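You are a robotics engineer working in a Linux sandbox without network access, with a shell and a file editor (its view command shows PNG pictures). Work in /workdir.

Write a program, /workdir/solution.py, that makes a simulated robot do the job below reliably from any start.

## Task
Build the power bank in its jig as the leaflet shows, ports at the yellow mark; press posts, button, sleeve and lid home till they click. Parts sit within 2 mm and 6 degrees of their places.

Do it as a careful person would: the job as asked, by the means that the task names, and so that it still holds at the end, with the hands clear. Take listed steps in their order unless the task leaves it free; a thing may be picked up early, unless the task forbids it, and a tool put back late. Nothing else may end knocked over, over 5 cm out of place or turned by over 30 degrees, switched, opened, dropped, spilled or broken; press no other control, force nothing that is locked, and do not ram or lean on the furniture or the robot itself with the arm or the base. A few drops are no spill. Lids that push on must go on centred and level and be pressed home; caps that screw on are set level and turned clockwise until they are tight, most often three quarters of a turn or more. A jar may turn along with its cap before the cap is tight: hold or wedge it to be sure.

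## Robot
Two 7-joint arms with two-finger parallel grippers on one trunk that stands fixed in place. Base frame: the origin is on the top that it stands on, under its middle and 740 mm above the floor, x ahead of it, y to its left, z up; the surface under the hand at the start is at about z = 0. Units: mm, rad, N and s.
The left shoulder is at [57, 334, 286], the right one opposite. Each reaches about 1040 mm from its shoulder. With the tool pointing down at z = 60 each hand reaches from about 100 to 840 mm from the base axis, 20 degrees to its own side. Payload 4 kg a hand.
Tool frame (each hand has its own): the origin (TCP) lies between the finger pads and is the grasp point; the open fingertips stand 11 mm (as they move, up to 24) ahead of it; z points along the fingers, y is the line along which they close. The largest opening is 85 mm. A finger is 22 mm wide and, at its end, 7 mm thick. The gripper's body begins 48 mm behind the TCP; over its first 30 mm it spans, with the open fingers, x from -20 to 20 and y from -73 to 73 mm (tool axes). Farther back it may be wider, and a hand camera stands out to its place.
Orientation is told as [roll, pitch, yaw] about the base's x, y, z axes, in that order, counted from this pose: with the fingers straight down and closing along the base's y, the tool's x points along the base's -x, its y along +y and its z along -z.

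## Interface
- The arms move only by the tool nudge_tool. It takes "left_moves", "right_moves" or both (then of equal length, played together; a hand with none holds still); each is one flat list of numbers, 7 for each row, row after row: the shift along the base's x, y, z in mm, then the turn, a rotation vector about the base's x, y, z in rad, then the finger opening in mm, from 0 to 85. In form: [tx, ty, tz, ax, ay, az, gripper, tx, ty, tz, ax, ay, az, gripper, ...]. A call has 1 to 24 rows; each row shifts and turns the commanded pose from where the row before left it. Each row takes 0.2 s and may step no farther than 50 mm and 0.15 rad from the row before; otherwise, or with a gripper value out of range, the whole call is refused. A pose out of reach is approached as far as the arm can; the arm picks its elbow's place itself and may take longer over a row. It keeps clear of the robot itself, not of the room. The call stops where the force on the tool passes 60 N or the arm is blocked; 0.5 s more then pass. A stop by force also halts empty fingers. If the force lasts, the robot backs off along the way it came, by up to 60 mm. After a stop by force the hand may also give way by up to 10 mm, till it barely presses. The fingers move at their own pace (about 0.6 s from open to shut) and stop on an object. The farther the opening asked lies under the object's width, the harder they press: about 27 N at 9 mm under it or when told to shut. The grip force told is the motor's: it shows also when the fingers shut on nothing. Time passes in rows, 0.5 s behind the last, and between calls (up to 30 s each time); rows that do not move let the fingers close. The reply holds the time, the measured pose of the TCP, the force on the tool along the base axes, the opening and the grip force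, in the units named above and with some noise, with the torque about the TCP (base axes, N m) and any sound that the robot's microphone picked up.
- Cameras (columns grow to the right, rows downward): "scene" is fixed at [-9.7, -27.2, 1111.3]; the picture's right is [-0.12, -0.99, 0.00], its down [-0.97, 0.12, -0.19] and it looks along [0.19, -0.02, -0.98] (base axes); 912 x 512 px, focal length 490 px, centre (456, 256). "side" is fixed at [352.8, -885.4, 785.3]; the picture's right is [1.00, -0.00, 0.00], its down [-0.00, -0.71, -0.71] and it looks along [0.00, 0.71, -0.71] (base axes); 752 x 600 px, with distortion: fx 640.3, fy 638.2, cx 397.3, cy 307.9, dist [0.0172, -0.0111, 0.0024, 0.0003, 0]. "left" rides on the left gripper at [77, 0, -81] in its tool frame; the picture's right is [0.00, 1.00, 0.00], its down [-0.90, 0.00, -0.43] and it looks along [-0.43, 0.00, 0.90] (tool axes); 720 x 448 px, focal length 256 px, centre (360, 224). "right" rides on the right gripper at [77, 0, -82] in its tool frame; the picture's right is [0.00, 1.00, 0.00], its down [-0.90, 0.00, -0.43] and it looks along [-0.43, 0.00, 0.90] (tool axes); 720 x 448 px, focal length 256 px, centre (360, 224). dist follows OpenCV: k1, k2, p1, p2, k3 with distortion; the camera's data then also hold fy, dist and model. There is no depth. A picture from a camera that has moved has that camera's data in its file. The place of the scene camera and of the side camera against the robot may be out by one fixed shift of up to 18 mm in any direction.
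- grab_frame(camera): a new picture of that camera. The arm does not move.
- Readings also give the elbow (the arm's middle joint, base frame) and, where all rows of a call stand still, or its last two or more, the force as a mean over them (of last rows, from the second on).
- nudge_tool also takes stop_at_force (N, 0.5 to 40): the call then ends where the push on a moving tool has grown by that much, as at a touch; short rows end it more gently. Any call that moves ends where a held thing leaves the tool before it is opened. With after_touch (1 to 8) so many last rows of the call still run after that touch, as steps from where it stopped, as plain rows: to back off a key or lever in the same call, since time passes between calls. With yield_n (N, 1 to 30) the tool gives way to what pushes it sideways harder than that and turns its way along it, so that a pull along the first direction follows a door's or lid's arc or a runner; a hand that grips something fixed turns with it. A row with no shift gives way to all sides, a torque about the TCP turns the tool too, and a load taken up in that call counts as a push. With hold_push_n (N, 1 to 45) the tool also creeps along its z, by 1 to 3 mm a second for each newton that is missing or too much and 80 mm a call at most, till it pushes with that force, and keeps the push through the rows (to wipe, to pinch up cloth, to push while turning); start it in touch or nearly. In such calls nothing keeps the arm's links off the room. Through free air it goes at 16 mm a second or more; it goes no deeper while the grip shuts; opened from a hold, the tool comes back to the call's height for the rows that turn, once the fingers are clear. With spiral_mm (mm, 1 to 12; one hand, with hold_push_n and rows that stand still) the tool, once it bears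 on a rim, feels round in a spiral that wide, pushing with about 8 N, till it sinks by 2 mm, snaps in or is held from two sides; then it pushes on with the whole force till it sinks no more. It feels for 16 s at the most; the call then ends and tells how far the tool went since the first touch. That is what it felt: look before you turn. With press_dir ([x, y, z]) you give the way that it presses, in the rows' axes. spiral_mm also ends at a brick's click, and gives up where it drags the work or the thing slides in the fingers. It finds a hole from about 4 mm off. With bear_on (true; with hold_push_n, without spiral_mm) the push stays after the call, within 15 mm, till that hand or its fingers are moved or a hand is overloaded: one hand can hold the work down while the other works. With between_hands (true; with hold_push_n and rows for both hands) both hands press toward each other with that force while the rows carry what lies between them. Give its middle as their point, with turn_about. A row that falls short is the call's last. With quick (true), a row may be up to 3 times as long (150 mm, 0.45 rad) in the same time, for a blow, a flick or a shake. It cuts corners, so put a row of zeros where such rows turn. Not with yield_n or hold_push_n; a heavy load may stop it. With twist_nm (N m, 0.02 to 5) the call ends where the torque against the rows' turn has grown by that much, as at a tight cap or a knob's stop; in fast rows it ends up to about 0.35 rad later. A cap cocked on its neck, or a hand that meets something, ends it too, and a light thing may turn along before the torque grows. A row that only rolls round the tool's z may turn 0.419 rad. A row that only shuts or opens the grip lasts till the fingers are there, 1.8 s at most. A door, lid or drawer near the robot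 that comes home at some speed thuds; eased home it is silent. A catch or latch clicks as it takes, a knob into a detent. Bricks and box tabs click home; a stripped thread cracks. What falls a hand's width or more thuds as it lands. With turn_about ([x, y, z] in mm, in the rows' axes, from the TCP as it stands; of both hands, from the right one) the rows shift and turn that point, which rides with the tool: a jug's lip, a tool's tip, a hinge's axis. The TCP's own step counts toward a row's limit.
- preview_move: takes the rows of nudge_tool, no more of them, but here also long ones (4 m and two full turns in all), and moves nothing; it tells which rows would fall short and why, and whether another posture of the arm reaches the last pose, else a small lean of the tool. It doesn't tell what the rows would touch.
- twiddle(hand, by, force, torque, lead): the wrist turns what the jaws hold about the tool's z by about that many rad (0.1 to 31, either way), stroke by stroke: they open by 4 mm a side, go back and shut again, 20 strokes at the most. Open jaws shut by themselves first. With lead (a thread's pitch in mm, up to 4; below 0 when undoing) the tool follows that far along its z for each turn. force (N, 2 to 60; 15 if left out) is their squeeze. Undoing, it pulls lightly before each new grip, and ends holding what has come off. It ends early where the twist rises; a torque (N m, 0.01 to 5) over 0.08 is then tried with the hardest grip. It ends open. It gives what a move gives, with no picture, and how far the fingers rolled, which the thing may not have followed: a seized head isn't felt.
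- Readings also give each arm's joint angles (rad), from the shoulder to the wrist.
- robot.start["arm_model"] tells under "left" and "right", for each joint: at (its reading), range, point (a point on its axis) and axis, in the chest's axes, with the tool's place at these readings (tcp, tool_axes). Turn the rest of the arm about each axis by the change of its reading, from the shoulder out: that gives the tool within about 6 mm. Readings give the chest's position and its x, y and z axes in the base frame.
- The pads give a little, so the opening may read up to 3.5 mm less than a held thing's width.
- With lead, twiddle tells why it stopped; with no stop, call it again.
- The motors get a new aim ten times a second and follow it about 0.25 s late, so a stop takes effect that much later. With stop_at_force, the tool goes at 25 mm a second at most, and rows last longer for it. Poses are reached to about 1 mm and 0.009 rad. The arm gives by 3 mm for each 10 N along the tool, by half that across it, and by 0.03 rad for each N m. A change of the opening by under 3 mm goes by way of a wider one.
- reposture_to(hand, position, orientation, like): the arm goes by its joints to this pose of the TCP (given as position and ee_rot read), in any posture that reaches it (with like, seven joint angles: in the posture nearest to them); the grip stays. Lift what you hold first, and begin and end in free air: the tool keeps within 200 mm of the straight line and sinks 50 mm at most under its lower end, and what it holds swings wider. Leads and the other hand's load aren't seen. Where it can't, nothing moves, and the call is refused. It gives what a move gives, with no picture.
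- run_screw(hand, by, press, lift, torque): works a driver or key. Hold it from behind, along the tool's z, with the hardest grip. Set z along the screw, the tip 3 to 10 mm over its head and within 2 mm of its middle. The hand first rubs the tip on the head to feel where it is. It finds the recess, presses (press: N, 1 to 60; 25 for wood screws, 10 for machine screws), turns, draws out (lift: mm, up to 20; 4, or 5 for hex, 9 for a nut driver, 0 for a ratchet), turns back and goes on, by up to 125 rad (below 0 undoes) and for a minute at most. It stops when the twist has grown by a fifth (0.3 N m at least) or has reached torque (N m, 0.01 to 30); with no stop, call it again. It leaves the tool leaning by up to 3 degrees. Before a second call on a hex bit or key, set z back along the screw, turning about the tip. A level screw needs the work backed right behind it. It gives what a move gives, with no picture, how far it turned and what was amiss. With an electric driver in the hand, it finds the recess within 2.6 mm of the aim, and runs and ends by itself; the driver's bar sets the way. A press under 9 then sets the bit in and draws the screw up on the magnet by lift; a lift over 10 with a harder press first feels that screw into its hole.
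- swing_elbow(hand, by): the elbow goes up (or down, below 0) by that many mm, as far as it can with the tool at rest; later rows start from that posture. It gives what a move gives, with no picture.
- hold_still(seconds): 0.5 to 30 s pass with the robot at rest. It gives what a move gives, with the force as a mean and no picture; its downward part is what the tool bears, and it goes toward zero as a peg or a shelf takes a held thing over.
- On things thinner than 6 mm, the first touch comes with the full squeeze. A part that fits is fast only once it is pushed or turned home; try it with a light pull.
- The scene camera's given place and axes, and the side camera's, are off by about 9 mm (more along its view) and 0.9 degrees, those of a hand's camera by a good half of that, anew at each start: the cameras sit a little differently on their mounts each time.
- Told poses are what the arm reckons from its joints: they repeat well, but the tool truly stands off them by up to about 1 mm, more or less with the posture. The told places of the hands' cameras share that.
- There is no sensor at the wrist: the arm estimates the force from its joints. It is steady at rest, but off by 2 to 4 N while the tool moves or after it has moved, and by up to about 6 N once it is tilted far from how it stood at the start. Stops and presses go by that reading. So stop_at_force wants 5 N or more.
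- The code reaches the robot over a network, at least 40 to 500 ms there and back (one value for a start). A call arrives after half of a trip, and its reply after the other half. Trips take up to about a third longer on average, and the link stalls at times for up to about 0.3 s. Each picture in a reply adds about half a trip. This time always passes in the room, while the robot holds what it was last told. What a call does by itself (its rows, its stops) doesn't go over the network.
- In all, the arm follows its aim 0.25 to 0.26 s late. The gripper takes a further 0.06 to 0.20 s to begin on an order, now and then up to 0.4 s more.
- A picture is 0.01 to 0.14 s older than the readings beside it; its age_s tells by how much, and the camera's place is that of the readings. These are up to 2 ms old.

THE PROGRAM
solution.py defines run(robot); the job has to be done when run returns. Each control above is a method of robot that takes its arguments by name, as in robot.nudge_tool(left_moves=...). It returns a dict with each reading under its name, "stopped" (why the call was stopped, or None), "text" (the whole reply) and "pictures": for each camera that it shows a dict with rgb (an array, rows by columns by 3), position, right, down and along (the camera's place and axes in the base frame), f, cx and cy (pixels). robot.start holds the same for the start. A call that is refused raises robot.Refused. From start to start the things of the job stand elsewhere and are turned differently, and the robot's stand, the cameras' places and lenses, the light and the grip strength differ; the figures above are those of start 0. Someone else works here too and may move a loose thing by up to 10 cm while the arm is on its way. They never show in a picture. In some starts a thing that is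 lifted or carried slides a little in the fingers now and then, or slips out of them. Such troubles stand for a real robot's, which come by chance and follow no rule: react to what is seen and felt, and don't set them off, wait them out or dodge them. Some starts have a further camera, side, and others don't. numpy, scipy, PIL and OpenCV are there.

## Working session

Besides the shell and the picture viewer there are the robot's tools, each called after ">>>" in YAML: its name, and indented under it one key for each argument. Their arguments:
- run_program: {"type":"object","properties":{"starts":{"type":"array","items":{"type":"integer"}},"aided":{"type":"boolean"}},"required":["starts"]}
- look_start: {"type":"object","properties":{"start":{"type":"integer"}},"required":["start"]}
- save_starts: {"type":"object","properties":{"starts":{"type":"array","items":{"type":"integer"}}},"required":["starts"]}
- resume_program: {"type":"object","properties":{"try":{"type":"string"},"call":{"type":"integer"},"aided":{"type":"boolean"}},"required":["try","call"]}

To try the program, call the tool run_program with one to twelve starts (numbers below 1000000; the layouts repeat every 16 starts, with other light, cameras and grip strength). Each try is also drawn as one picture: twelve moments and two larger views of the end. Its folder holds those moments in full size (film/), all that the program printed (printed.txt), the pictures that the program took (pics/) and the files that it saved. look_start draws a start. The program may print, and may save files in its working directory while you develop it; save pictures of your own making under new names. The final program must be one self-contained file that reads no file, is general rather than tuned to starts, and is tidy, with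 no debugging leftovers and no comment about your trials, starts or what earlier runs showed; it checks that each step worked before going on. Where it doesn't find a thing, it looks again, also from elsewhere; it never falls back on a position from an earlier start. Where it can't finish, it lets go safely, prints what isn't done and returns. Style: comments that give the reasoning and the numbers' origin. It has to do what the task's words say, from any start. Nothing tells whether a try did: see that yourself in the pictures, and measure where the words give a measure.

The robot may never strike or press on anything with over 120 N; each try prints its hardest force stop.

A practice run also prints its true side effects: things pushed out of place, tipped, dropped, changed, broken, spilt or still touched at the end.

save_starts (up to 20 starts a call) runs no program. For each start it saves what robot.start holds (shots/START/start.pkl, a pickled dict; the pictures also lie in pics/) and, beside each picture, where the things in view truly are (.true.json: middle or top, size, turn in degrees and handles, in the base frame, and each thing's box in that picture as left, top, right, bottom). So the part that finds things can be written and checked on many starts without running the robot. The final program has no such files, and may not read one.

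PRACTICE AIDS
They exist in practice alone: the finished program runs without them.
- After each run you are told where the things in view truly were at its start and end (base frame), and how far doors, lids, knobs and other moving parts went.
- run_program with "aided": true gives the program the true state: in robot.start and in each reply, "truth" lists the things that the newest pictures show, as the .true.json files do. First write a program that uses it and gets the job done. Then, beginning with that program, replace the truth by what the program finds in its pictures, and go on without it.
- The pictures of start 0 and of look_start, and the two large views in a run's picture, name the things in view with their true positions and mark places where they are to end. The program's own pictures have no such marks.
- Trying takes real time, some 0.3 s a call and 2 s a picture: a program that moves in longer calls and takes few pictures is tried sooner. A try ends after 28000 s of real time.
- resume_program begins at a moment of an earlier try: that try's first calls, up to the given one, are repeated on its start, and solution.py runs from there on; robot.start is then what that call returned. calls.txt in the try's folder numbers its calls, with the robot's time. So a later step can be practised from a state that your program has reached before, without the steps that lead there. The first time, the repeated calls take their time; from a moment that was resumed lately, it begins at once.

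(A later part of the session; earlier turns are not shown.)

>>> run_program:
  starts: [116,117,122,123,124,125,126,127,129,131,134,135]
  aided: true

```text
start 116: the program ran to its end; ended at 1271 s after 677 calls; force stops 0; side effects: none; picture: runs/034_start116/film.png
truly, at the start (base frame, mm): case foot middle [291.0, 222.0, 13.0], turned -90.0 degrees; minus rail middle [357.0, 222.0, 17.0], turned -90.0 degrees; deep cell spacer middle [224.0, 217.0, 10.0], turned -95.0 degrees; shallow cell spacer middle [541.0, 309.0, 12.0], turned 118.0 degrees; plus rail middle [291.0, -222.0, 17.0], turned -90.0 degrees; charging board middle [263.0, -55.0, 14.0], turned -118.0 degrees; round cell middle [183.0, 207.0, 34.0], turned 87.0 degrees; round cell middle [438.0, 258.0, 42.0], turned 10.0 degrees; round cell middle [473.0, 195.0, 42.0], turned -169.0 degrees; round cell middle [573.0, -247.0, 34.0], turned 38.0 degrees; round cell middle [221.0, -315.0, 34.0], turned 127.0 degrees; round cell middle [446.0, -444.0, 34.0], turned -159.0 degrees; brass post middle [465.0, 352.0, 53.0], turned -90.0 degrees; brass post middle [465.0, -352.0, 53.0], turned -90.0 degrees; push button middle [190.0, 51.0, 5.0], turned -64.0 degrees; case sleeve middle [602.0, -375.0, 44.0], turned -91.0 degrees
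truly, at the end (base frame, mm): case foot middle [381.0, 1.0, 27.0], turned -90.0 degrees; minus rail middle [381.0, 1.0, 34.0], turned -90.0 degrees; deep cell spacer middle [381.0, 0.0, 46.0], turned -90.0 degrees; shallow cell spacer middle [381.0, 0.0, 97.0], turned 90.0 degrees; plus rail middle [381.0, 1.0, 106.0], turned -90.0 degrees; charging board middle [381.0, 0.0, 114.0], turned -90.0 degrees; round cell middle [381.0, -33.0, 70.0], turned 132.0 degrees; round cell middle [381.0, 55.0, 70.0], turned -65.0 degrees; round cell middle [381.0, 33.0, 70.0], turned 116.0 degrees; round cell middle [381.0, -11.0, 70.0], turned -102.0 degrees; round cell middle [382.0, -55.0, 70.0], turned 37.0 degrees; round cell middle [381.0, 11.0, 70.0], turned -55.0 degrees; brass post middle [381.0, 74.0, 69.0], turned 180.0 degrees; brass post middle [381.0, -72.0, 69.0], turned 0.0 degrees; push button middle [381.0, -48.0, 117.0], turned -60.0 degrees; case sleeve middle [381.0, 1.0, 72.0], turned 90.0 degrees

start 117: the program ran to its end; ended at 1018 s after 691 calls; force stops 0; side effects: none; picture: runs/034_start117/film.png
truly, at the start (base frame, mm): case foot middle [195.0, 15.0, 5.0], turned 85.0 degrees; minus rail middle [357.0, 222.0, 17.0], turned -90.0 degrees; deep cell spacer middle [212.0, 235.0, 10.0], turned -106.0 degrees; shallow cell spacer middle [465.0, 141.0, 14.0], turned -89.0 degrees; plus rail middle [291.0, -222.0, 17.0], turned -90.0 degrees; charging board middle [254.0, -276.0, 14.0], turned -97.0 degrees; round cell middle [210.0, 362.0, 9.0], turned 80.0 degrees; round cell middle [628.0, 293.0, 34.0], turned -62.0 degrees; round cell middle [515.0, 290.0, 42.0], turned 82.0 degrees; round cell middle [452.0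, -177.0, 42.0], turned 29.0 degrees; round cell middle [171.0, -292.0, 34.0], turned 55.0 degrees; round cell middle [405.0, -193.0, 42.0], turned 5.0 degrees; brass post middle [465.0, 352.0, 53.0], turned -90.0 degrees; brass post middle [465.0, -352.0, 53.0], turned -90.0 degrees; push button middle [290.0, 18.0, 13.0], turned -122.0 degrees; case sleeve middle [546.0, -310.0, 50.0], turned 61.0 degrees
truly, at the end (base frame, mm): case foot middle [381.0, 0.0, 27.0], turned 90.0 degrees; minus rail middle [381.0, 0.0, 34.0], turned -90.0 degrees; deep cell spacer middle [381.0, 0.0, 46.0], turned -90.0 degrees; shallow cell spacer middle [381.0, -1.0, 97.0], turned -90.0 degrees; plus rail middle [381.0, -1.0, 106.0], turned 90.0 degrees; charging board middle [381.0, -1.0, 114.0], turned -90.0 degrees; round cell middle [382.0, -55.0, 70.0], turned -12.0 degrees; round cell middle [381.0, -12.0, 70.0], turned -151.0 degrees; round cell middle [381.0, 32.0, 70.0], turned -8.0 degrees; round cell middle [382.0, 10.0, 70.0], turned 102.0 degrees; round cell middle [382.0, -34.0, 70.0], turned -51.0 degrees; round cell middle [381.0, 54.0, 70.0], turned 58.0 degrees; brass post middle [381.0, 73.0, 69.0], turned 180.0 degrees; brass post middle [381.0, -73.0, 69.0], turned 0.0 degrees; push button middle [381.0, -49.0, 117.0], turned -150.0 degrees; case sleeve middle [381.0, 0.0, 72.0], turned 90.0 degrees

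start 122: the program ran to its end; ended at 901 s after 653 calls; force stops 0; side effects: none; picture: runs/034_start122/film.png
truly, at the start (base frame, mm): case foot middle [141.0, 60.0, 5.0], turned 85.0 degrees; minus rail middle [307.0, 122.0, 17.0], turned -90.0 degrees; deep cell spacer middle [373.0, 122.0, 18.0], turned -90.0 degrees; shallow cell spacer middle [520.0, 170.0, 11.0], turned -8.0 degrees; plus rail middle [241.0, -322.0, 17.0], turned -90.0 degrees; charging board middle [392.0, -503.0, 6.0], turned 177.0 degrees; round cell middle [156.0, 209.0, 34.0], turned -104.0 degrees; round cell middle [461.0, 329.0, 34.0], turned -87.0 degrees; round cell middle [583.0, 233.0, 34.0], turned 30.0 degrees; round cell middle [118.0, -176.0, 34.0], turned -121.0 degrees; round cell middle [391.0, -198.0, 42.0], turned -176.0 degrees; round cell middle [321.0, -232.0, 42.0], turned 99.0 degrees; brass post middle [415.0, 252.0, 53.0], turned -90.0 degrees; brass post middle [415.0, -452.0, 53.0], turned -90.0 degrees; push button middle [267.0, -55.0, 13.0], turned 81.0 degrees; case sleeve middle [439.0, -322.0, 52.0], turned -90.0 degrees
truly, at the end (base frame, mm): case foot middle [330.0, -101.0, 27.0], turned 90.0 degrees; minus rail middle [330.0, -101.0, 34.0], turned -90.0 degrees; deep cell spacer middle [331.0, -101.0, 46.0], turned -90.0 degrees; shallow cell spacer middle [331.0, -101.0, 97.0], turned -90.0 degrees; plus rail middle [330.0, -101.0, 106.0], turned -90.0 degrees; charging board middle [331.0, -101.0, 114.0], turned -90.0 degrees; round cell middle [331.0, -156.0, 70.0], turned 30.0 degrees; round cell middle [331.0, -68.0, 70.0], turned -177.0 degrees; round cell middle [331.0, -90.0, 70.0], turned -35.0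 degrees; round cell middle [330.0, -133.0, 70.0], turned -106.0 degrees; round cell middle [331.0, -45.0, 70.0], turned -120.0 degrees; round cell middle [331.0, -111.0, 70.0], turned 159.0 degrees; brass post middle [330.0, -174.0, 69.0], turned -164.0 degrees; brass post middle [330.0, -28.0, 69.0], turned 15.0 degrees; push button middle [330.0, -149.0, 117.0], turned 19.0 degrees; case sleeve middle [330.0, -101.0, 72.0], turned -90.0 degrees

start 123: the program ran to its end; ended at 1624 s after 858 calls; force stops 0; side effects: none; picture: runs/034_start123/film.png
truly, at the start (base frame, mm): case foot middle [191.0, 272.0, 13.0], turned -90.0 degrees; minus rail middle [257.0, 272.0, 17.0], turned -90.0 degrees; deep cell spacer middle [377.0, 152.0, 18.0], turned 98.0 degrees; shallow cell spacer middle [84.0, 113.0, 6.0], turned -95.0 degrees; plus rail middle [191.0, -172.0, 17.0], turned -90.0 degrees; charging board middle [257.0, -172.0, 21.0], turned -90.0 degrees; round cell middle [399.0, 330.0, 42.0], turned -110.0 degrees; round cell middle [418.0, 404.0, 42.0], turned 100.0 degrees; round cell middle [321.0, 197.0, 42.0], turned -157.0 degrees; round cell middle [120.0, -129.0, 34.0], turned -135.0 degrees; round cell middle [89.0, -234.0, 34.0], turned -150.0 degrees; round cell middle [394.0, -401.0, 34.0], turned -69.0 degrees; brass post middle [365.0, 402.0, 53.0], turned -90.0 degrees; brass post middle [365.0, -302.0, 53.0], turned -90.0 degrees; push button middle [180.0, -8.0, 13.0], turned 89.0 degrees; case sleeve middle [389.0, -172.0, 52.0], turned -90.0 degrees
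truly, at the end (base frame, mm): case foot middle [280.0, 50.0, 27.0], turned -90.0 degrees; minus rail middle [280.0, 49.0, 34.0], turned -90.0 degrees; deep cell spacer middle [281.0, 49.0, 46.0], turned 90.0 degrees; shallow cell spacer middle [281.0, 49.0, 97.0], turned -90.0 degrees; plus rail middle [281.0, 49.0, 106.0], turned -90.0 degrees; charging board middle [281.0, 49.0, 114.0], turned -90.0 degrees; round cell middle [281.0, 60.0, 70.0], turned 171.0 degrees; round cell middle [281.0, 82.0, 70.0], turned -5.0 degrees; round cell middle [281.0, 38.0, 70.0], turned 143.0 degrees; round cell middle [281.0, 16.0, 70.0], turned -180.0 degrees; round cell middle [281.0, -5.0, 70.0], turned -136.0 degrees; round cell middle [281.0, 104.0, 70.0], turned 36.0 degrees; brass post middle [280.0, -23.0, 69.0], turned 164.0 degrees; brass post middle [280.0, 123.0, 69.0], turned 0.0 degrees; push button middle [281.0, 1.0, 117.0], turned 81.0 degrees; case sleeve middle [280.0, 50.0, 72.0], turned -90.0 degrees

start 124: the program ran to its end; ended at 1011 s after 690 calls; force stops 0; side effects: none; picture: runs/034_start124/film.png
truly, at the start (base frame, mm): case foot middle [213.0, 288.0, 13.0], turned 47.0 degrees; minus rail middle [307.0, 272.0, 17.0], turned -90.0 degrees; deep cell spacer middle [202.0, 49.0, 18.0], turned -31.0 degrees; shallow cell spacer middle [578.0, 358.0, 6.0], turned -136.0 degrees; plus rail middle [241.0, -172.0, 17.0], turned -90.0 degrees; charging board middle [161.0, -138.0, 11.0], turned -52.0 degrees; round cell middle [171.0, 166.0, 34.0], turned -31.0 degrees; round cell middle [240.0, 133.0, 42.0], turned 77.0 degrees; round cell middle [396.0, 297.0, 42.0], turned -13.0 degrees; round cell middle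 [244.0, -367.0, 34.0], turned 103.0 degrees; round cell middle [291.0, -103.0, 42.0], turned 11.0 degrees; round cell middle [410.0, -27.0, 42.0], turned 16.0 degrees; brass post middle [415.0, 402.0, 53.0], turned -90.0 degrees; brass post middle [415.0, -302.0, 53.0], turned -90.0 degrees; push button middle [454.0, -124.0, 13.0], turned 147.0 degrees; case sleeve middle [550.0, -307.0, 44.0], turned 79.0 degrees
truly, at the end (base frame, mm): case foot middle [331.0, 50.0, 27.0], turned -90.0 degrees; minus rail middle [331.0, 51.0, 34.0], turned -90.0 degrees; deep cell spacer middle [331.0, 50.0, 46.0], turned -90.0 degrees; shallow cell spacer middle [331.0, 50.0, 97.0], turned 90.0 degrees; plus rail middle [331.0, 51.0, 106.0], turned -90.0 degrees; charging board middle [331.0, 50.0, 114.0], turned -90.0 degrees; round cell middle [331.0, 16.0, 70.0], turned -10.0 degrees; round cell middle [331.0, 39.0, 70.0], turned 93.0 degrees; round cell middle [331.0, 104.0, 70.0], turned -103.0 degrees; round cell middle [331.0, -5.0, 70.0], turned -152.0 degrees; round cell middle [331.0, 83.0, 70.0], turned 56.0 degrees; round cell middle [330.0, 60.0, 70.0], turned 56.0 degrees; brass post middle [331.0, 123.0, 69.0], turned 171.0 degrees; brass post middle [331.0, -23.0, 69.0], turned -18.0 degrees; push button middle [331.0, 2.0, 117.0], turned -168.0 degrees; case sleeve middle [331.0, 50.0, 72.0], turned 90.0 degrees

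start 125: the program ran to its end; ended at 1060 s after 730 calls; force stops 0; side effects: none; picture: runs/034_start125/film.png
truly, at the start (base frame, mm): case foot middle [242.0, 335.0, 12.0], turned -21.0 degrees; minus rail middle [357.0, 222.0, 17.0], turned -90.0 degrees; deep cell spacer middle [204.0, -8.0, 10.0], turned -99.0 degrees; shallow cell spacer middle [489.0, 222.0, 14.0], turned -90.0 degrees; plus rail middle [291.0, -222.0, 17.0], turned -90.0 degrees; charging board middle [234.0, -322.0, 6.0], turned -92.0 degrees; round cell middle [448.0, 202.0, 42.0], turned 53.0 degrees; round cell middle [208.0, 241.0, 34.0], turned 45.0 degrees; round cell middle [630.0, 289.0, 34.0], turned 114.0 degrees; round cell middle [458.0, -85.0, 42.0], turned -10.0 degrees; round cell middle [212.0, -211.0, 34.0], turned -37.0 degrees; round cell middle [301.0, -440.0, 34.0], turned 102.0 degrees; brass post middle [465.0, 352.0, 53.0], turned -90.0 degrees; brass post middle [465.0, -352.0, 53.0], turned -90.0 degrees; push button middle [339.0, -234.0, 13.0], turned 162.0 degrees; case sleeve middle [569.0, -300.0, 49.0], turned 50.0 degrees
truly, at the end (base frame, mm): case foot middle [381.0, 0.0, 27.0], turned 90.0 degrees; minus rail middle [381.0, 1.0, 34.0], turned -90.0 degrees; deep cell spacer middle [381.0, 1.0, 46.0], turned -90.0 degrees; shallow cell spacer middle [381.0, 0.0, 97.0], turned -90.0 degrees; plus rail middle [381.0, 0.0, 106.0], turned -90.0 degrees; charging board middle [381.0, 0.0, 114.0], turned -90.0 degrees; round cell middle [382.0, 55.0, 70.0], turned -22.0 degrees; round cell middle [381.0, -54.0, 70.0], turned -124.0 degrees; round cell middle [381.0, 11.0, 70.0], turned -21.0 degrees; round cell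 middle [382.0, 33.0, 70.0], turned 50.0 degrees; round cell middle [381.0, -32.0, 70.0], turned -67.0 degrees; round cell middle [381.0, -11.0, 70.0], turned -153.0 degrees; brass post middle [381.0, 73.0, 69.0], turned -180.0 degrees; brass post middle [381.0, -73.0, 69.0], turned -13.0 degrees; push button middle [381.0, -48.0, 117.0], turned -124.0 degrees; case sleeve middle [381.0, 0.0, 72.0], turned -90.0 degrees

start 126: the program ran to its end; ended at 1272 s after 767 calls; force stops 0; side effects: none; picture: runs/034_start126/film.png
truly, at the start (base frame, mm): case foot middle [179.0, 249.0, 10.0], turned -117.0 degrees; minus rail middle [307.0, 272.0, 17.0], turned -90.0 degrees; deep cell spacer middle [373.0, 272.0, 18.0], turned -90.0 degrees; shallow cell spacer middle [439.0, 272.0, 14.0], turned -90.0 degrees; plus rail middle [241.0, -172.0, 17.0], turned -90.0 degrees; charging board middle [449.0, 38.0, 14.0], turned 92.0 degrees; round cell middle [584.0, 351.0, 34.0], turned 132.0 degrees; round cell middle [187.0, 396.0, 34.0], turned 66.0 degrees; round cell middle [241.0, 101.0, 42.0], turned 57.0 degrees; round cell middle [360.0, -254.0, 42.0], turned -150.0 degrees; round cell middle [467.0, -293.0, 42.0], turned 161.0 degrees; round cell middle [231.0, -365.0, 34.0], turned -100.0 degrees; brass post middle [415.0, 402.0, 53.0], turned -90.0 degrees; brass post middle [415.0, -302.0, 53.0], turned -90.0 degrees; push button middle [468.0, -27.0, 13.0], turned -82.0 degrees; case sleeve middle [532.0, -232.0, 49.0], turned 174.0 degrees
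truly, at the end (base frame, mm): case foot middle [331.0, 49.0, 27.0], turned -90.0 degrees; minus rail middle [331.0, 49.0, 34.0], turned -90.0 degrees; deep cell spacer middle [331.0, 49.0, 46.0], turned -90.0 degrees; shallow cell spacer middle [331.0, 49.0, 97.0], turned -90.0 degrees; plus rail middle [331.0, 49.0, 106.0], turned -90.0 degrees; charging board middle [331.0, 49.0, 114.0], turned -90.0 degrees; round cell middle [332.0, 104.0, 70.0], turned 43.0 degrees; round cell middle [331.0, -6.0, 70.0], turned -35.0 degrees; round cell middle [331.0, 38.0, 70.0], turned 12.0 degrees; round cell middle [331.0, 60.0, 70.0], turned -75.0 degrees; round cell middle [331.0, 82.0, 70.0], turned -104.0 degrees; round cell middle [331.0, 16.0, 70.0], turned -173.0 degrees; brass post middle [331.0, 122.0, 69.0], turned 164.0 degrees; brass post middle [331.0, -24.0, 69.0], turned 0.0 degrees; push button middle [331.0, 1.0, 117.0], turned -52.0 degrees; case sleeve middle [331.0, 49.0, 72.0], turned -90.0 degrees

start 127: the program ran to its end; ended at 1245 s after 673 calls; force stops 0; side effects: none; picture: runs/034_start127/film.png
truly, at the start (base frame, mm): case foot middle [251.0, 76.0, 13.0], turned 33.0 degrees; minus rail middle [357.0, 222.0, 17.0], turned -90.0 degrees; deep cell spacer middle [423.0, 222.0, 18.0], turned -90.0 degrees; shallow cell spacer middle [489.0, 222.0, 14.0], turned -90.0 degrees; plus rail middle [291.0, -222.0, 17.0], turned -90.0 degrees; charging board middle [401.0, -232.0, 18.0], turned 37.0 degrees; round cell middle [221.0, 278.0, 34.0], turned 52.0 degrees; round cell middle [242.0, 339.0, 34.0], turned -38.0 degrees; round cell middle [353.0, 422.0, 9.0], turned 2.0 degrees; round cell middle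 [195.0, -398.0, 34.0], turned 142.0 degrees; round cell middle [233.0, -190.0, 34.0], turned 101.0 degrees; round cell middle [624.0, -348.0, 34.0], turned -168.0 degrees; brass post middle [465.0, 352.0, 53.0], turned -90.0 degrees; brass post middle [465.0, -352.0, 53.0], turned -90.0 degrees; push button middle [549.0, 309.0, 5.0], turned -121.0 degrees; case sleeve middle [244.0, -71.0, 51.0], turned -148.0 degrees
truly, at the end (base frame, mm): case foot middle [381.0, 0.0, 27.0], turned 90.0 degrees; minus rail middle [381.0, 1.0, 34.0], turned -90.0 degrees; deep cell spacer middle [381.0, 0.0, 46.0], turned -90.0 degrees; shallow cell spacer middle [381.0, 0.0, 97.0], turned -90.0 degrees; plus rail middle [381.0, 0.0, 106.0], turned -90.0 degrees; charging board middle [381.0, 0.0, 114.0], turned -90.0 degrees; round cell middle [382.0, -10.0, 70.0], turned 157.0 degrees; round cell middle [381.0, 12.0, 70.0], turned 54.0 degrees; round cell middle [381.0, -54.0, 70.0], turned 99.0 degrees; round cell middle [381.0, -33.0, 70.0], turned 82.0 degrees; round cell middle [381.0, 33.0, 70.0], turned 79.0 degrees; round cell middle [382.0, 56.0, 70.0], turned -78.0 degrees; brass post middle [381.0, 73.0, 69.0], turned 180.0 degrees; brass post middle [381.0, -73.0, 69.0], turned 0.0 degrees; push button middle [381.0, -48.0, 117.0], turned 148.0 degrees; case sleeve middle [381.0, 0.0, 72.0], turned -90.0 degrees

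start 129: the program ran to its end; ended at 1429 s after 823 calls; force stops 0; side effects: none; picture: runs/034_start129/film.png
truly, at the start (base frame, mm): case foot middle [243.0, 241.0, 12.0], turned 10.0 degrees; minus rail middle [357.0, 222.0, 17.0], turned -90.0 degrees; deep cell spacer middle [423.0, 222.0, 18.0], turned -90.0 degrees; shallow cell spacer middle [482.0, 228.0, 14.0], turned 89.0 degrees; plus rail middle [291.0, -222.0, 17.0], turned -90.0 degrees; charging board middle [249.0, -426.0, 6.0], turned -176.0 degrees; round cell middle [259.0, 112.0, 42.0], turned 124.0 degrees; round cell middle [322.0, 425.0, 9.0], turned 179.0 degrees; round cell middle [305.0, 131.0, 42.0], turned -81.0 degrees; round cell middle [393.0, -415.0, 34.0], turned 152.0 degrees; round cell middle [607.0, -335.0, 34.0], turned -157.0 degrees; round cell middle [455.0, -96.0, 42.0], turned 171.0 degrees; brass post middle [465.0, 352.0, 53.0], turned -90.0 degrees; brass post middle [465.0, -352.0, 53.0], turned -90.0 degrees; push button middle [219.0, 97.0, 5.0], turned 147.0 degrees; case sleeve middle [402.0, -279.0, 52.0], turned -11.0 degrees
truly, at the end (base frame, mm): case foot middle [381.0, 0.0, 27.0], turned 90.0 degrees; minus rail middle [381.0, -1.0, 34.0], turned -90.0 degrees; deep cell spacer middle [381.0, -1.0, 46.0], turned -90.0 degrees; shallow cell spacer middle [381.0, -1.0, 97.0], turned 90.0 degrees; plus rail middle [381.0, -1.0, 106.0], turned -90.0 degrees; charging board middle [381.0, 0.0, 114.0], turned -90.0 degrees; round cell middle [381.0, -34.0, 70.0], turned 80.0 degrees; round cell middle [381.0, -56.0, 70.0], turned -80.0 degrees; round cell middle [381.0, -12.0, 70.0], turned -126.0 degrees; round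 cell middle [381.0, 55.0, 70.0], turned -102.0 degrees; round cell middle [381.0, 10.0, 70.0], turned -68.0 degrees; round cell middle [381.0, 32.0, 70.0], turned -129.0 degrees; brass post middle [381.0, 73.0, 69.0], turned 178.0 degrees; brass post middle [381.0, -73.0, 69.0], turned 101.0 degrees; push button middle [381.0, -48.0, 117.0], turned 163.0 degrees; case sleeve middle [381.0, 0.0, 72.0], turned 90.0 degrees

start 131: the program ran to its end; ended at 1138 s after 681 calls; force stops 0; side effects: none; picture: runs/034_start131/film.png
truly, at the start (base frame, mm): case foot middle [291.0, 222.0, 13.0], turned -90.0 degrees; minus rail middle [357.0, 222.0, 17.0], turned -90.0 degrees; deep cell spacer middle [423.0, 222.0, 18.0], turned -90.0 degrees; shallow cell spacer middle [489.0, 222.0, 14.0], turned -90.0 degrees; plus rail middle [291.0, -222.0, 17.0], turned -90.0 degrees; charging board middle [281.0, -424.0, 6.0], turned -22.0 degrees; round cell middle [205.0, 155.0, 34.0], turned -170.0 degrees; round cell middle [502.0, 75.0, 42.0], turned 176.0 degrees; round cell middle [647.0, 300.0, 34.0], turned 169.0 degrees; round cell middle [199.0, -332.0, 34.0], turned 171.0 degrees; round cell middle [423.0, -419.0, 34.0], turned 4.0 degrees; round cell middle [501.0, -364.0, 42.0], turned 83.0 degrees; brass post middle [465.0, 352.0, 53.0], turned -90.0 degrees; brass post middle [465.0, -352.0, 53.0], turned -90.0 degrees; push button middle [318.0, -117.0, 13.0], turned -135.0 degrees; case sleeve middle [185.0, -26.0, 15.0], turned 80.0 degrees
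truly, at the end (base frame, mm): case foot middle [381.0, 0.0, 27.0], turned -90.0 degrees; minus rail middle [381.0, 0.0, 34.0], turned -90.0 degrees; deep cell spacer middle [381.0, 0.0, 46.0], turned -90.0 degrees; shallow cell spacer middle [381.0, 0.0, 97.0], turned -90.0 degrees; plus rail middle [381.0, 0.0, 106.0], turned -90.0 degrees; charging board middle [381.0, 0.0, 114.0], turned -90.0 degrees; round cell middle [381.0, -33.0, 70.0], turned -154.0 degrees; round cell middle [381.0, 11.0, 70.0], turned 116.0 degrees; round cell middle [382.0, -11.0, 70.0], turned 79.0 degrees; round cell middle [381.0, -56.0, 70.0], turned 81.0 degrees; round cell middle [381.0, 55.0, 70.0], turned 109.0 degrees; round cell middle [381.0, 33.0, 70.0], turned 173.0 degrees; brass post middle [381.0, 73.0, 69.0], turned -180.0 degrees; brass post middle [381.0, -73.0, 69.0], turned 0.0 degrees; push button middle [381.0, -48.0, 117.0], turned -119.0 degrees; case sleeve middle [381.0, 0.0, 72.0], turned 90.0 degrees

start 134: the program ran to its end; ended at 1307 s after 811 calls; force stops 0; side effects: none; picture: runs/034_start134/film.png
truly, at the start (base frame, mm): case foot middle [206.0, 202.0, 10.0], turned -1.0 degrees; minus rail middle [357.0, 222.0, 17.0], turned -90.0 degrees; deep cell spacer middle [423.0, 222.0, 18.0], turned -90.0 degrees; shallow cell spacer middle [547.0, 321.0, 11.0], turned 66.0 degrees; plus rail middle [291.0, -222.0, 17.0], turned -90.0 degrees; charging board middle [481.0, -430.0, 6.0], turned 160.0 degrees; round cell middle [191.0, 281.0, 34.0], turned -92.0 degrees; round cell middle [211.0, 66.0, 34.0], turned -155.0 degrees; round cell middle [293.0, 424.0, 9.0], turned 178.0 degrees; round cell middle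 [159.0, -269.0, 9.0], turned 70.0 degrees; round cell middle [221.0, -314.0, 9.0], turned -91.0 degrees; round cell middle [486.0, -300.0, 42.0], turned 40.0 degrees; brass post middle [465.0, 352.0, 53.0], turned -90.0 degrees; brass post middle [465.0, -352.0, 53.0], turned -90.0 degrees; push button middle [474.0, 105.0, 13.0], turned 31.0 degrees; case sleeve middle [301.0, -37.0, 52.0], turned -85.0 degrees
truly, at the end (base frame, mm): case foot middle [381.0, 1.0, 27.0], turned 90.0 degrees; minus rail middle [381.0, 0.0, 34.0], turned -90.0 degrees; deep cell spacer middle [381.0, 0.0, 46.0], turned -90.0 degrees; shallow cell spacer middle [381.0, 1.0, 97.0], turned -90.0 degrees; plus rail middle [381.0, 1.0, 106.0], turned -90.0 degrees; charging board middle [381.0, 1.0, 114.0], turned -90.0 degrees; round cell middle [381.0, 12.0, 70.0], turned 13.0 degrees; round cell middle [380.0, 34.0, 70.0], turned -141.0 degrees; round cell middle [382.0, -54.0, 70.0], turned -123.0 degrees; round cell middle [381.0, -33.0, 70.0], turned 34.0 degrees; round cell middle [381.0, -10.0, 70.0], turned -79.0 degrees; round cell middle [380.0, 56.0, 70.0], turned 129.0 degrees; brass post middle [380.0, 74.0, 69.0], turned 168.0 degrees; brass post middle [381.0, -72.0, 69.0], turned -9.0 degrees; push button middle [381.0, -47.0, 117.0], turned -29.0 degrees; case sleeve middle [381.0, 1.0, 72.0], turned -90.0 degrees

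start 135: the program ran to its end; ended at 1750 s after 1013 calls; force stops 0; side effects: none; picture: runs/034_start135/film.png
truly, at the start (base frame, mm): case foot middle [191.0, 222.0, 13.0], turned -90.0 degrees; minus rail middle [257.0, 222.0, 17.0], turned -90.0 degrees; deep cell spacer middle [323.0, 222.0, 18.0], turned -90.0 degrees; shallow cell spacer middle [389.0, 222.0, 14.0], turned -90.0 degrees; plus rail middle [191.0, -222.0, 17.0], turned -90.0 degrees; charging board middle [133.0, -57.0, 11.0], turned -70.0 degrees; round cell middle [464.0, 279.0, 9.0], turned 87.0 degrees; round cell middle [73.0, 222.0, 34.0], turned -9.0 degrees; round cell middle [123.0, 427.0, 9.0], turned -180.0 degrees; round cell middle [549.0, -304.0, 34.0], turned -60.0 degrees; round cell middle [252.0, -146.0, 42.0], turned -49.0 degrees; round cell middle [300.0, -159.0, 42.0], turned 91.0 degrees; brass post middle [365.0, 352.0, 53.0], turned -90.0 degrees; brass post middle [365.0, -352.0, 53.0], turned -90.0 degrees; push button middle [305.0, -201.0, 13.0], turned -20.0 degrees; case sleeve middle [390.0, -182.0, 52.0], turned -96.0 degrees
truly, at the end (base frame, mm): case foot middle [281.0, 0.0, 27.0], turned -90.0 degrees; minus rail middle [281.0, 0.0, 34.0], turned -90.0 degrees; deep cell spacer middle [281.0, -1.0, 46.0], turned -90.0 degrees; shallow cell spacer middle [281.0, -1.0, 97.0], turned -90.0 degrees; plus rail middle [281.0, 0.0, 106.0], turned -90.0 degrees; charging board middle [281.0, 0.0, 114.0], turned -90.0 degrees; round cell middle [281.0, -34.0, 70.0], turned -145.0 degrees; round cell middle [281.0, -56.0, 70.0], turned -125.0 degrees; round cell middle [281.0, 54.0, 70.0], turned 32.0 degrees; round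 cell middle [281.0, 10.0, 70.0], turned -79.0 degrees; round cell middle [281.0, 32.0, 70.0], turned 150.0 degrees; brass post middle [281.0, 73.0, 69.0], turned -180.0 degrees; brass post middle [281.0, -73.0, 69.0], turned 0.0 degrees; push button middle [281.0, -48.0, 117.0], turned 49.0 degrees; case sleeve middle [281.0, 0.0, 72.0], turned -90.0 degrees; case lid middle [281.0, 0.0, 117.0], turned -90.0 degrees
```

```bash
cd /workdir; for d in runs/034_*; do echo "## $d $(grep -c 'heard snap' $d/log.txt) snaps, $(grep -c 'heard.*thud' $d/log.txt) thuds, $(grep -c 'heard.*pop' $d/log.txt) pops, MISS $(grep -c MISS $d/log.txt), PRESS $(grep -c PRESS $d/log.txt)"; grep -E "^>>|^survey|SHOVE|CLEAR|SET DOWN|found |Trace|mirage|RECONS" $d/log.txt | sed 's/the commanded pose.*//' | cut -c1-130; done; ls runs/034_start116 runs/034_start116/film
```

```text
## runs/034_start116 5 snaps, 0 thuds, 0 pops, MISS 2, PRESS 2
survey 17 of 17 [380.01  -0.08  22.  ] pics 26 []
>> The power bank is built.
## runs/034_start117 5 snaps, 0 thuds, 0 pops, MISS 0, PRESS 0
survey 17 of 17 [380.03  -0.49  22.  ] pics 26 []
>> The power bank is built.
## runs/034_start122 5 snaps, 0 thuds, 0 pops, MISS 0, PRESS 1
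survey 17 of 17 [329.09 -98.63  22.01] pics 26 []
>> The power bank is built.
## runs/034_start123 5 snaps, 0 thuds, 0 pops, MISS 0, PRESS 0
survey 17 of 17 [280.35  50.08  21.99] pics 78 [('board', [257, -172, 21], 0.42)]
>> foot: what is in the jig does not look as it was built
>> The power bank is built.
## runs/034_start124 5 snaps, 0 thuds, 0 pops, MISS 2, PRESS 0
survey 17 of 17 [330.55  50.78  22.01] pics 26 []
>> The power bank is built.
## runs/034_start125 5 snaps, 1 thuds, 0 pops, MISS 0, PRESS 0
survey 17 of 17 [380.1   -0.33  21.99] pics 26 []
>> cell: the left arm was stopped (stopped (left hand): the held thing left the tool; 
  found cell [324  87  17] [0. 1. 0.] q0.60 truth 324 88 z-18-8 y155 t90
>> The power bank is built.
## runs/034_start126 5 snaps, 0 thuds, 0 pops, MISS 0, PRESS 3
survey 17 of 17 [329.23  50.38  22.01] pics 26 []
>> foot: what is in the jig does not look as it was built
>> foot: what is in the jig does not look as it was built
>> foot: what is in the jig does not look as it was built
 SET DOWN call 95
>> sleeve: the sleeve has slipped out of the fingers
  found sleeve [ 532 -230   47] [0.06 0.   1.  ] q0.75 truth 534 -231 z-22-75 y174 t3
>> lid: the lid is not where it was seen
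  found lid [110 -90   4] [-0.  0.  1.] q0.82 
>> The power bank is built.
## runs/034_start127 5 snaps, 0 thuds, 0 pops, MISS 0, PRESS 0
survey 17 of 17 [380.56   0.92  22.  ] pics 26 []
>> The power bank is built.
## runs/034_start129 5 snaps, 1 thuds, 0 pops, MISS 0, PRESS 1
survey 17 of 17 [381.15  -0.61  22.  ] pics 26 []
>> post: the right arm was stopped (stopped (right hand): the held thing left the tool; 
  found post [416 -89  26] [-0.  1.  0.] q0.50 truth 416 -89 z-1-9 y-66 t90
>> cell: the left arm was stopped (stopped (left hand): the held thing left the tool; 
  found cell [279 187  17] [-0. -1.  0.] q0.69 truth 280 187 z-14-5 y155 t90
>> lid: the left arm was stopped (stopped (left hand): the held thing left the tool; 
  found lid [303 -62  12] [-0.  0. -1.] q0.72 
>> The power bank is built.
## runs/034_start131 5 snaps, 0 thuds, 0 pops, MISS 0, PRESS 0
survey 17 of 17 [380.1    0.76  22.01] pics 26 []
>> The power bank is built.
## runs/034_start134 5 snaps, 0 thuds, 0 pops, MISS 1, PRESS 1
survey 17 of 17 [380.25   2.05  22.01] pics 52 []
>> foot: the foot has slipped out of the fingers
  found foot [206 193  10] [-0.06  0.    1.  ] q0.86 truth 207 193 z-22--2 y-10 t3
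>> The power bank is built.
## runs/034_start135 5 snaps, 0 thuds, 0 pops, MISS 0, PRESS 0
survey 17 of 17 [279.7   -0.09  22.  ] pics 78 [('board', [133, -57, 11], 0.37)]
>> foot: the foot does not go in
>> button: the button is not where it was seen
  found button [ 347 -291   12] [ 0. -0.  1.] q0.77 truth 347 -291 z-14--3 y-28 t0
>> The power bank is built.
runs/034_start116:
calls.txt
faces.seq
film
film.png
log.txt
pics
pics.seq
printed.txt
solution.py
state.seq

runs/034_start116/film:
00_0s.png
01_49s.png
02_93s.png
03_122s.png
04_215s.png
05_296s.png
06_419s.png
07_582s.png
08_796s.png
09_930s.png
10_1088s.png
11_1271s.png
```

View /workdir/runs/034_start123/film.png

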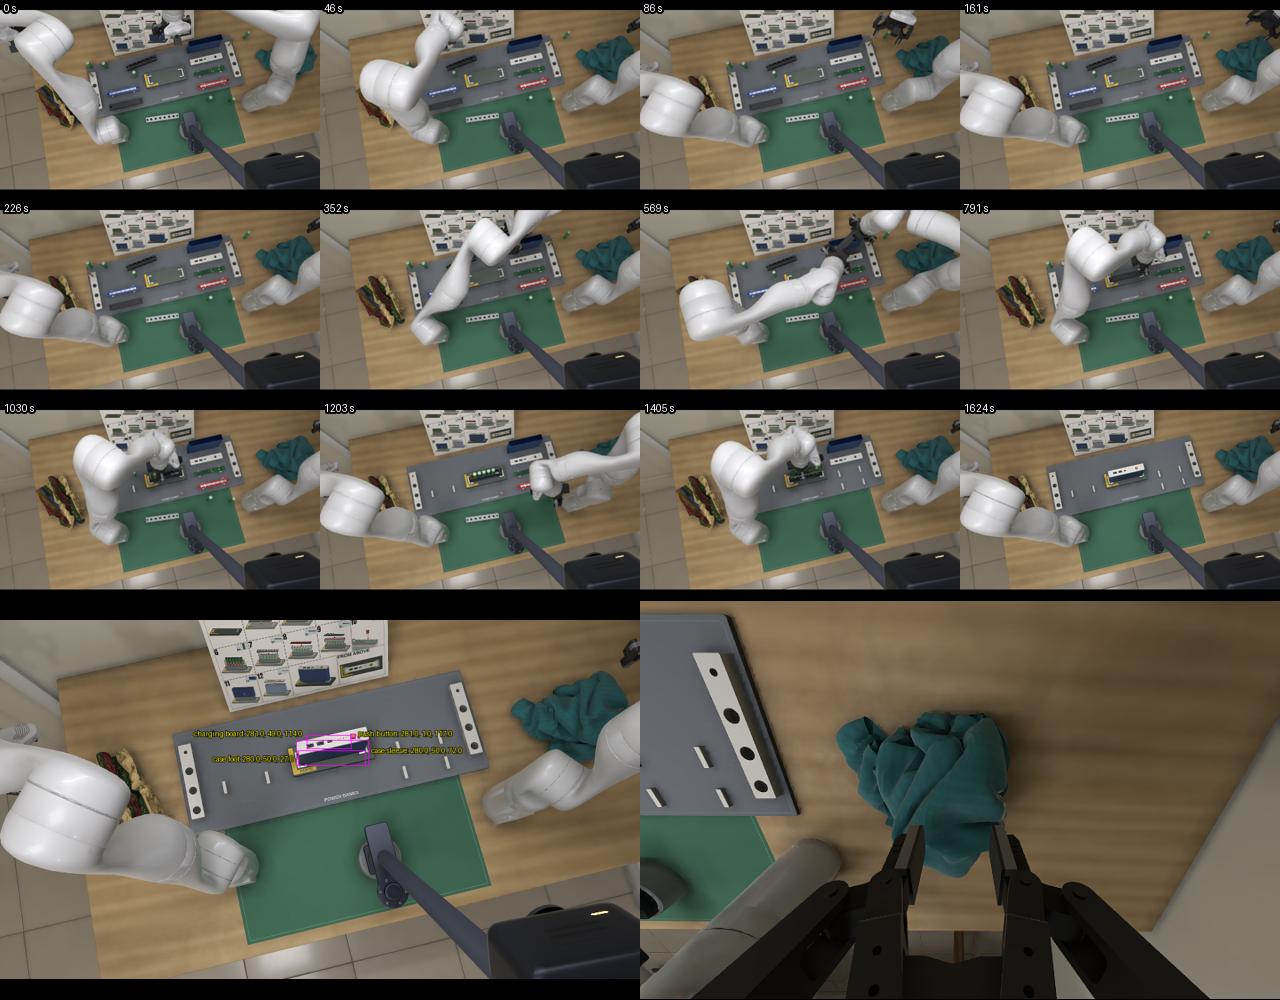

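```bash
cd /workdir && for s in 126 135; do sed -n '/== foot/,/== post/p' runs/034_start$s/log.txt | grep -v "  grip #" | cut -c1-110; done; for d in runs/03[34]_*; do echo $d $(sed -n '/== foot/,/== post/p' $d/log.txt | grep -E "^ pick|stack" | head -3 | sed 's/.* g\([0-9.]*\) o.*/g\1/; s/  stack//'); done
```

```text
== foot 0  t=122 call=56 pic=26
 pick left [177 249  10] c10.8 g4.6 o14 q0.87
  aim #26 [1.1 1.1 0.5|9 12 2] q0.88 truth 179 249 z-22--1 y-117 t6
  aim #27 [-0.1 -0.6 0.1|0 -10 0] q0.81 truth 179 249 z-22--1 y-117 t6
  side foot [  0 377] up 1.0 
>> foot: what is in the jig does not look as it was built
  recover call 79 pic 32 [([329, 72, 160], 29.9)]
>> foot: what is in the jig does not look as it was built
  recover call 87 pic 36 [([329, 72, 159], 29.9)]
>> foot: what is in the jig does not look as it was built
  recover call 95 pic 40 [([329, 71, 159], 29.9)]
 SET DOWN call 95
 pick left [170 180   4] c5.4 g2.0 o9 q0.76
  aim #40 [-1.8 0.9 0.2|-7 -8 9] q0.85 truth 169 179 z-22--12 y-89 t0
  aim #41 [0.1 0.1 -0.3|3 -11 2] q0.77 truth 169 179 z-22--12 y-89 t0
  side foot [  0 733] up 1.0 
  stack [-0.6 1.0 -0.3|1 0 1] q0.68
  stack [-0.5 1.1 -0.6|2 0 2] q0.67
  touch at 0.4 (aim -25.0) truth 330 50 z0-10 y-90 t0
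== post -73  t=265 call=140 pic=49
== foot 0  t=396 call=168 pic=78
 pick left [191 222  12] c5.6 g2.0 o14 q0.79
  aim #78 [-0.1 0.7 -0.4|2 -16 0] q0.76 truth 191 222 z-14--4 y-90 t0
  aim #79 [0.1 -0.3 0.1|3 -12 0] q0.72 truth 191 222 z-14--4 y-90 t0
  side foot [  0 590] up 1.0 
  stack [1.2 0.9 -0.7|5 0 1] q0.60
  stack [1.2 1.8 -0.9|4 0 2] q0.50
  stack [1.1 1.6 -0.8|3 1 1] q0.53
  touch at 2.9 (aim -0.5) truth 281 1 z12-22 y-90 t0
  stack [1.1 1.7 -0.8|3 1 1] q0.55
  touch at 2.9 (aim -0.5) truth 280 0 z12-23 y-90 t0
  stack [1.2 1.6 -0.8|3 1 2] q0.54
  touch at 1.1 (aim -0.5) truth 280 2 z6-20 y-90 t1
  stack [1.2 1.5 -0.9|3 0 2] q0.55
  touch at 3.3 (aim -0.5) truth 280 1 z11-21 y-90 t0
  stack [1.2 1.5 -0.8|4 0 2] q0.56
  touch at 4.8 (aim -0.5) truth 282 1 z7-22 y-90 t1
  stack [1.2 1.8 -0.8|3 0 2] q0.55
  touch at 4.7 (aim -0.5) truth 281 -1 z8-22 y-90 t1
  GRIP #103 [-0.1 0.3 -1.0|-4 -35 2] q0.56 w29.9  [-0.9  0.3 -1. ]
>> foot: the foot does not go in
  recover call 281 pic 105 [([280, -1, 163], 29.9)]
 handover [ 330 -114  228] [ 0.04 -0.77 -0.64] call 282
  sweep left [ 330 -114  268]
  aim #107 [-0.1 -0.1 0.5|29 -17 2] q0.64 truth 331 -128 z151-227 y90 t23
  aim #108 [0.5 0.4 -1.8|-6 4 0] q0.62 truth 331 -128 z151-227 y90 t23
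  side foot [ 34 340] up 0.9 
  sweep right [281  52 162]
  stack [0.5 -0.1 0.7|0 0 -1] q0.63
  stack [0.5 -0.2 0.3|0 0 0] q0.60
  GRIP #114 [-4.6 0.6 -2.1|-1 -80 10] q0.51 w29.9  [-5.7  0.9 -1.3]
  GRIP #115 [1.1 -1.9 -1.5|6 6 10] q0.49 w29.9 searched [-4.4 -1.2 -3. ]
  stack [0.5 -0.2 0.4|0 0 0] q0.59
  touch at 5.3 (aim -0.5) truth 280 0 z2-13 y-90 t1
  GRIP #117 [-4.2 -0.5 -3.2|1 -89 13] q0.47 w29.9  [-5.4 -0.6 -6.2]
  GRIP #119 [5.8 0.9 3.6|-5 100 -7] q0.60 w29.9  [ 0.6  0.  -1.6]
  stack [0.5 -0.2 0.3|0 0 0] q0.59
  touch at 2.4 (aim -0.5) truth 280 1 z0-10 y-90 t1
  GRIP #121 [-1.8 0.0 2.7|0 -12 2] q0.55 w29.9 searched [-0.8 -0.5  0.2]
  stack [0.5 -0.2 0.3|0 0 0] q0.59
  GRIP #123 [1.8 -0.1 -2.0|1 9 1] q0.60 w29.9  [ 1.3 -0.3 -1.8]
  touch at 1.5 (aim -25.0) truth 281 0 z0-10 y-90 t0
== post -73  t=740 call=380 pic=125
runs/033_start112 g2.5 [-0.0 0.0 0.2|-1 0 0] q0.83 [0.1 0.1 0.0|-1 0 -1] q0.81
runs/033_start113 g0.8 [-0.2 0.2 0.8|0 0 -2] q0.69 [-0.1 0.1 0.2|0 0 -2] q0.63
runs/033_start114 g2.0 [0.7 0.5 -0.6|4 0 3] q0.64 [0.7 1.2 -1.0|3 0 3] q0.59
runs/033_start115 g0.0 [-0.4 0.1 0.7|0 0 -2] q0.72 [-0.5 0.1 0.7|0 0 -1] q0.68
runs/033_start118 g0.8 [0.2 -0.4 0.5|1 0 0] q0.61 [-0.1 -0.2 0.8|1 0 -2] q0.59
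runs/033_start119 g2.0 [0.5 1.1 -1.5|5 0 3] q0.66 [0.4 2.0 -1.4|2 1 2] q0.57
runs/033_start120 g1.0 [-0.8 0.3 0.9|1 0 0] q0.74 [-0.9 0.2 0.9|1 0 0] q0.72
runs/033_start121 g0.0 [-0.1 -0.2 1.1|0 0 0] q0.73 [-0.0 -0.2 0.2|0 0 0] q0.66
runs/034_start116 g0.0 [0.3 -0.1 0.4|0 0 0] q0.65 [0.2 -0.0 0.2|0 0 0] q0.66
runs/034_start117 g0.0 [0.2 0.1 0.1|0 0 0] q0.63 [0.3 -0.0 0.3|0 0 0] q0.63
runs/034_start122 g0.0 [0.4 -0.1 0.5|0 0 -2] q0.66 [0.5 -0.4 0.0|-1 0 -2] q0.62
runs/034_start123 g3.1 [0.2 0.0 -1.4|0 0 -1] q0.62 [-0.0 1.9 -1.3|0 0 -5] q0.65
runs/034_start124 g2.0 [-0.7 -1.1 -0.7|4 1 7] q0.65 [-0.6 -0.1 -0.8|1 0 6] q0.58
runs/034_start125 g2.0 [0.7 0.5 0.9|-1 0 -1] q0.83 [0.4 -0.3 0.5|0 0 0] q0.61
runs/034_start126 g4.6 g2.0 [-0.6 1.0 -0.3|1 0 1] q0.68
runs/034_start127 g0.0 [-0.5 -0.1 0.7|1 0 0] q0.67 [-0.6 0.1 1.0|2 0 0] q0.63
runs/034_start129 g0.8 [-0.3 0.1 1.4|0 0 0] q0.63 [-0.4 0.2 1.1|0 0 0] q0.62
runs/034_start131 g0.0 [-0.1 0.1 1.6|0 0 -1] q0.63 [-0.1 0.2 0.7|0 0 -1] q0.62
runs/034_start134 g0.8 on stack None g0.0
runs/034_start135 g2.0 [1.2 0.9 -0.7|5 0 1] q0.60 [1.2 1.8 -0.9|4 0 2] q0.50
```

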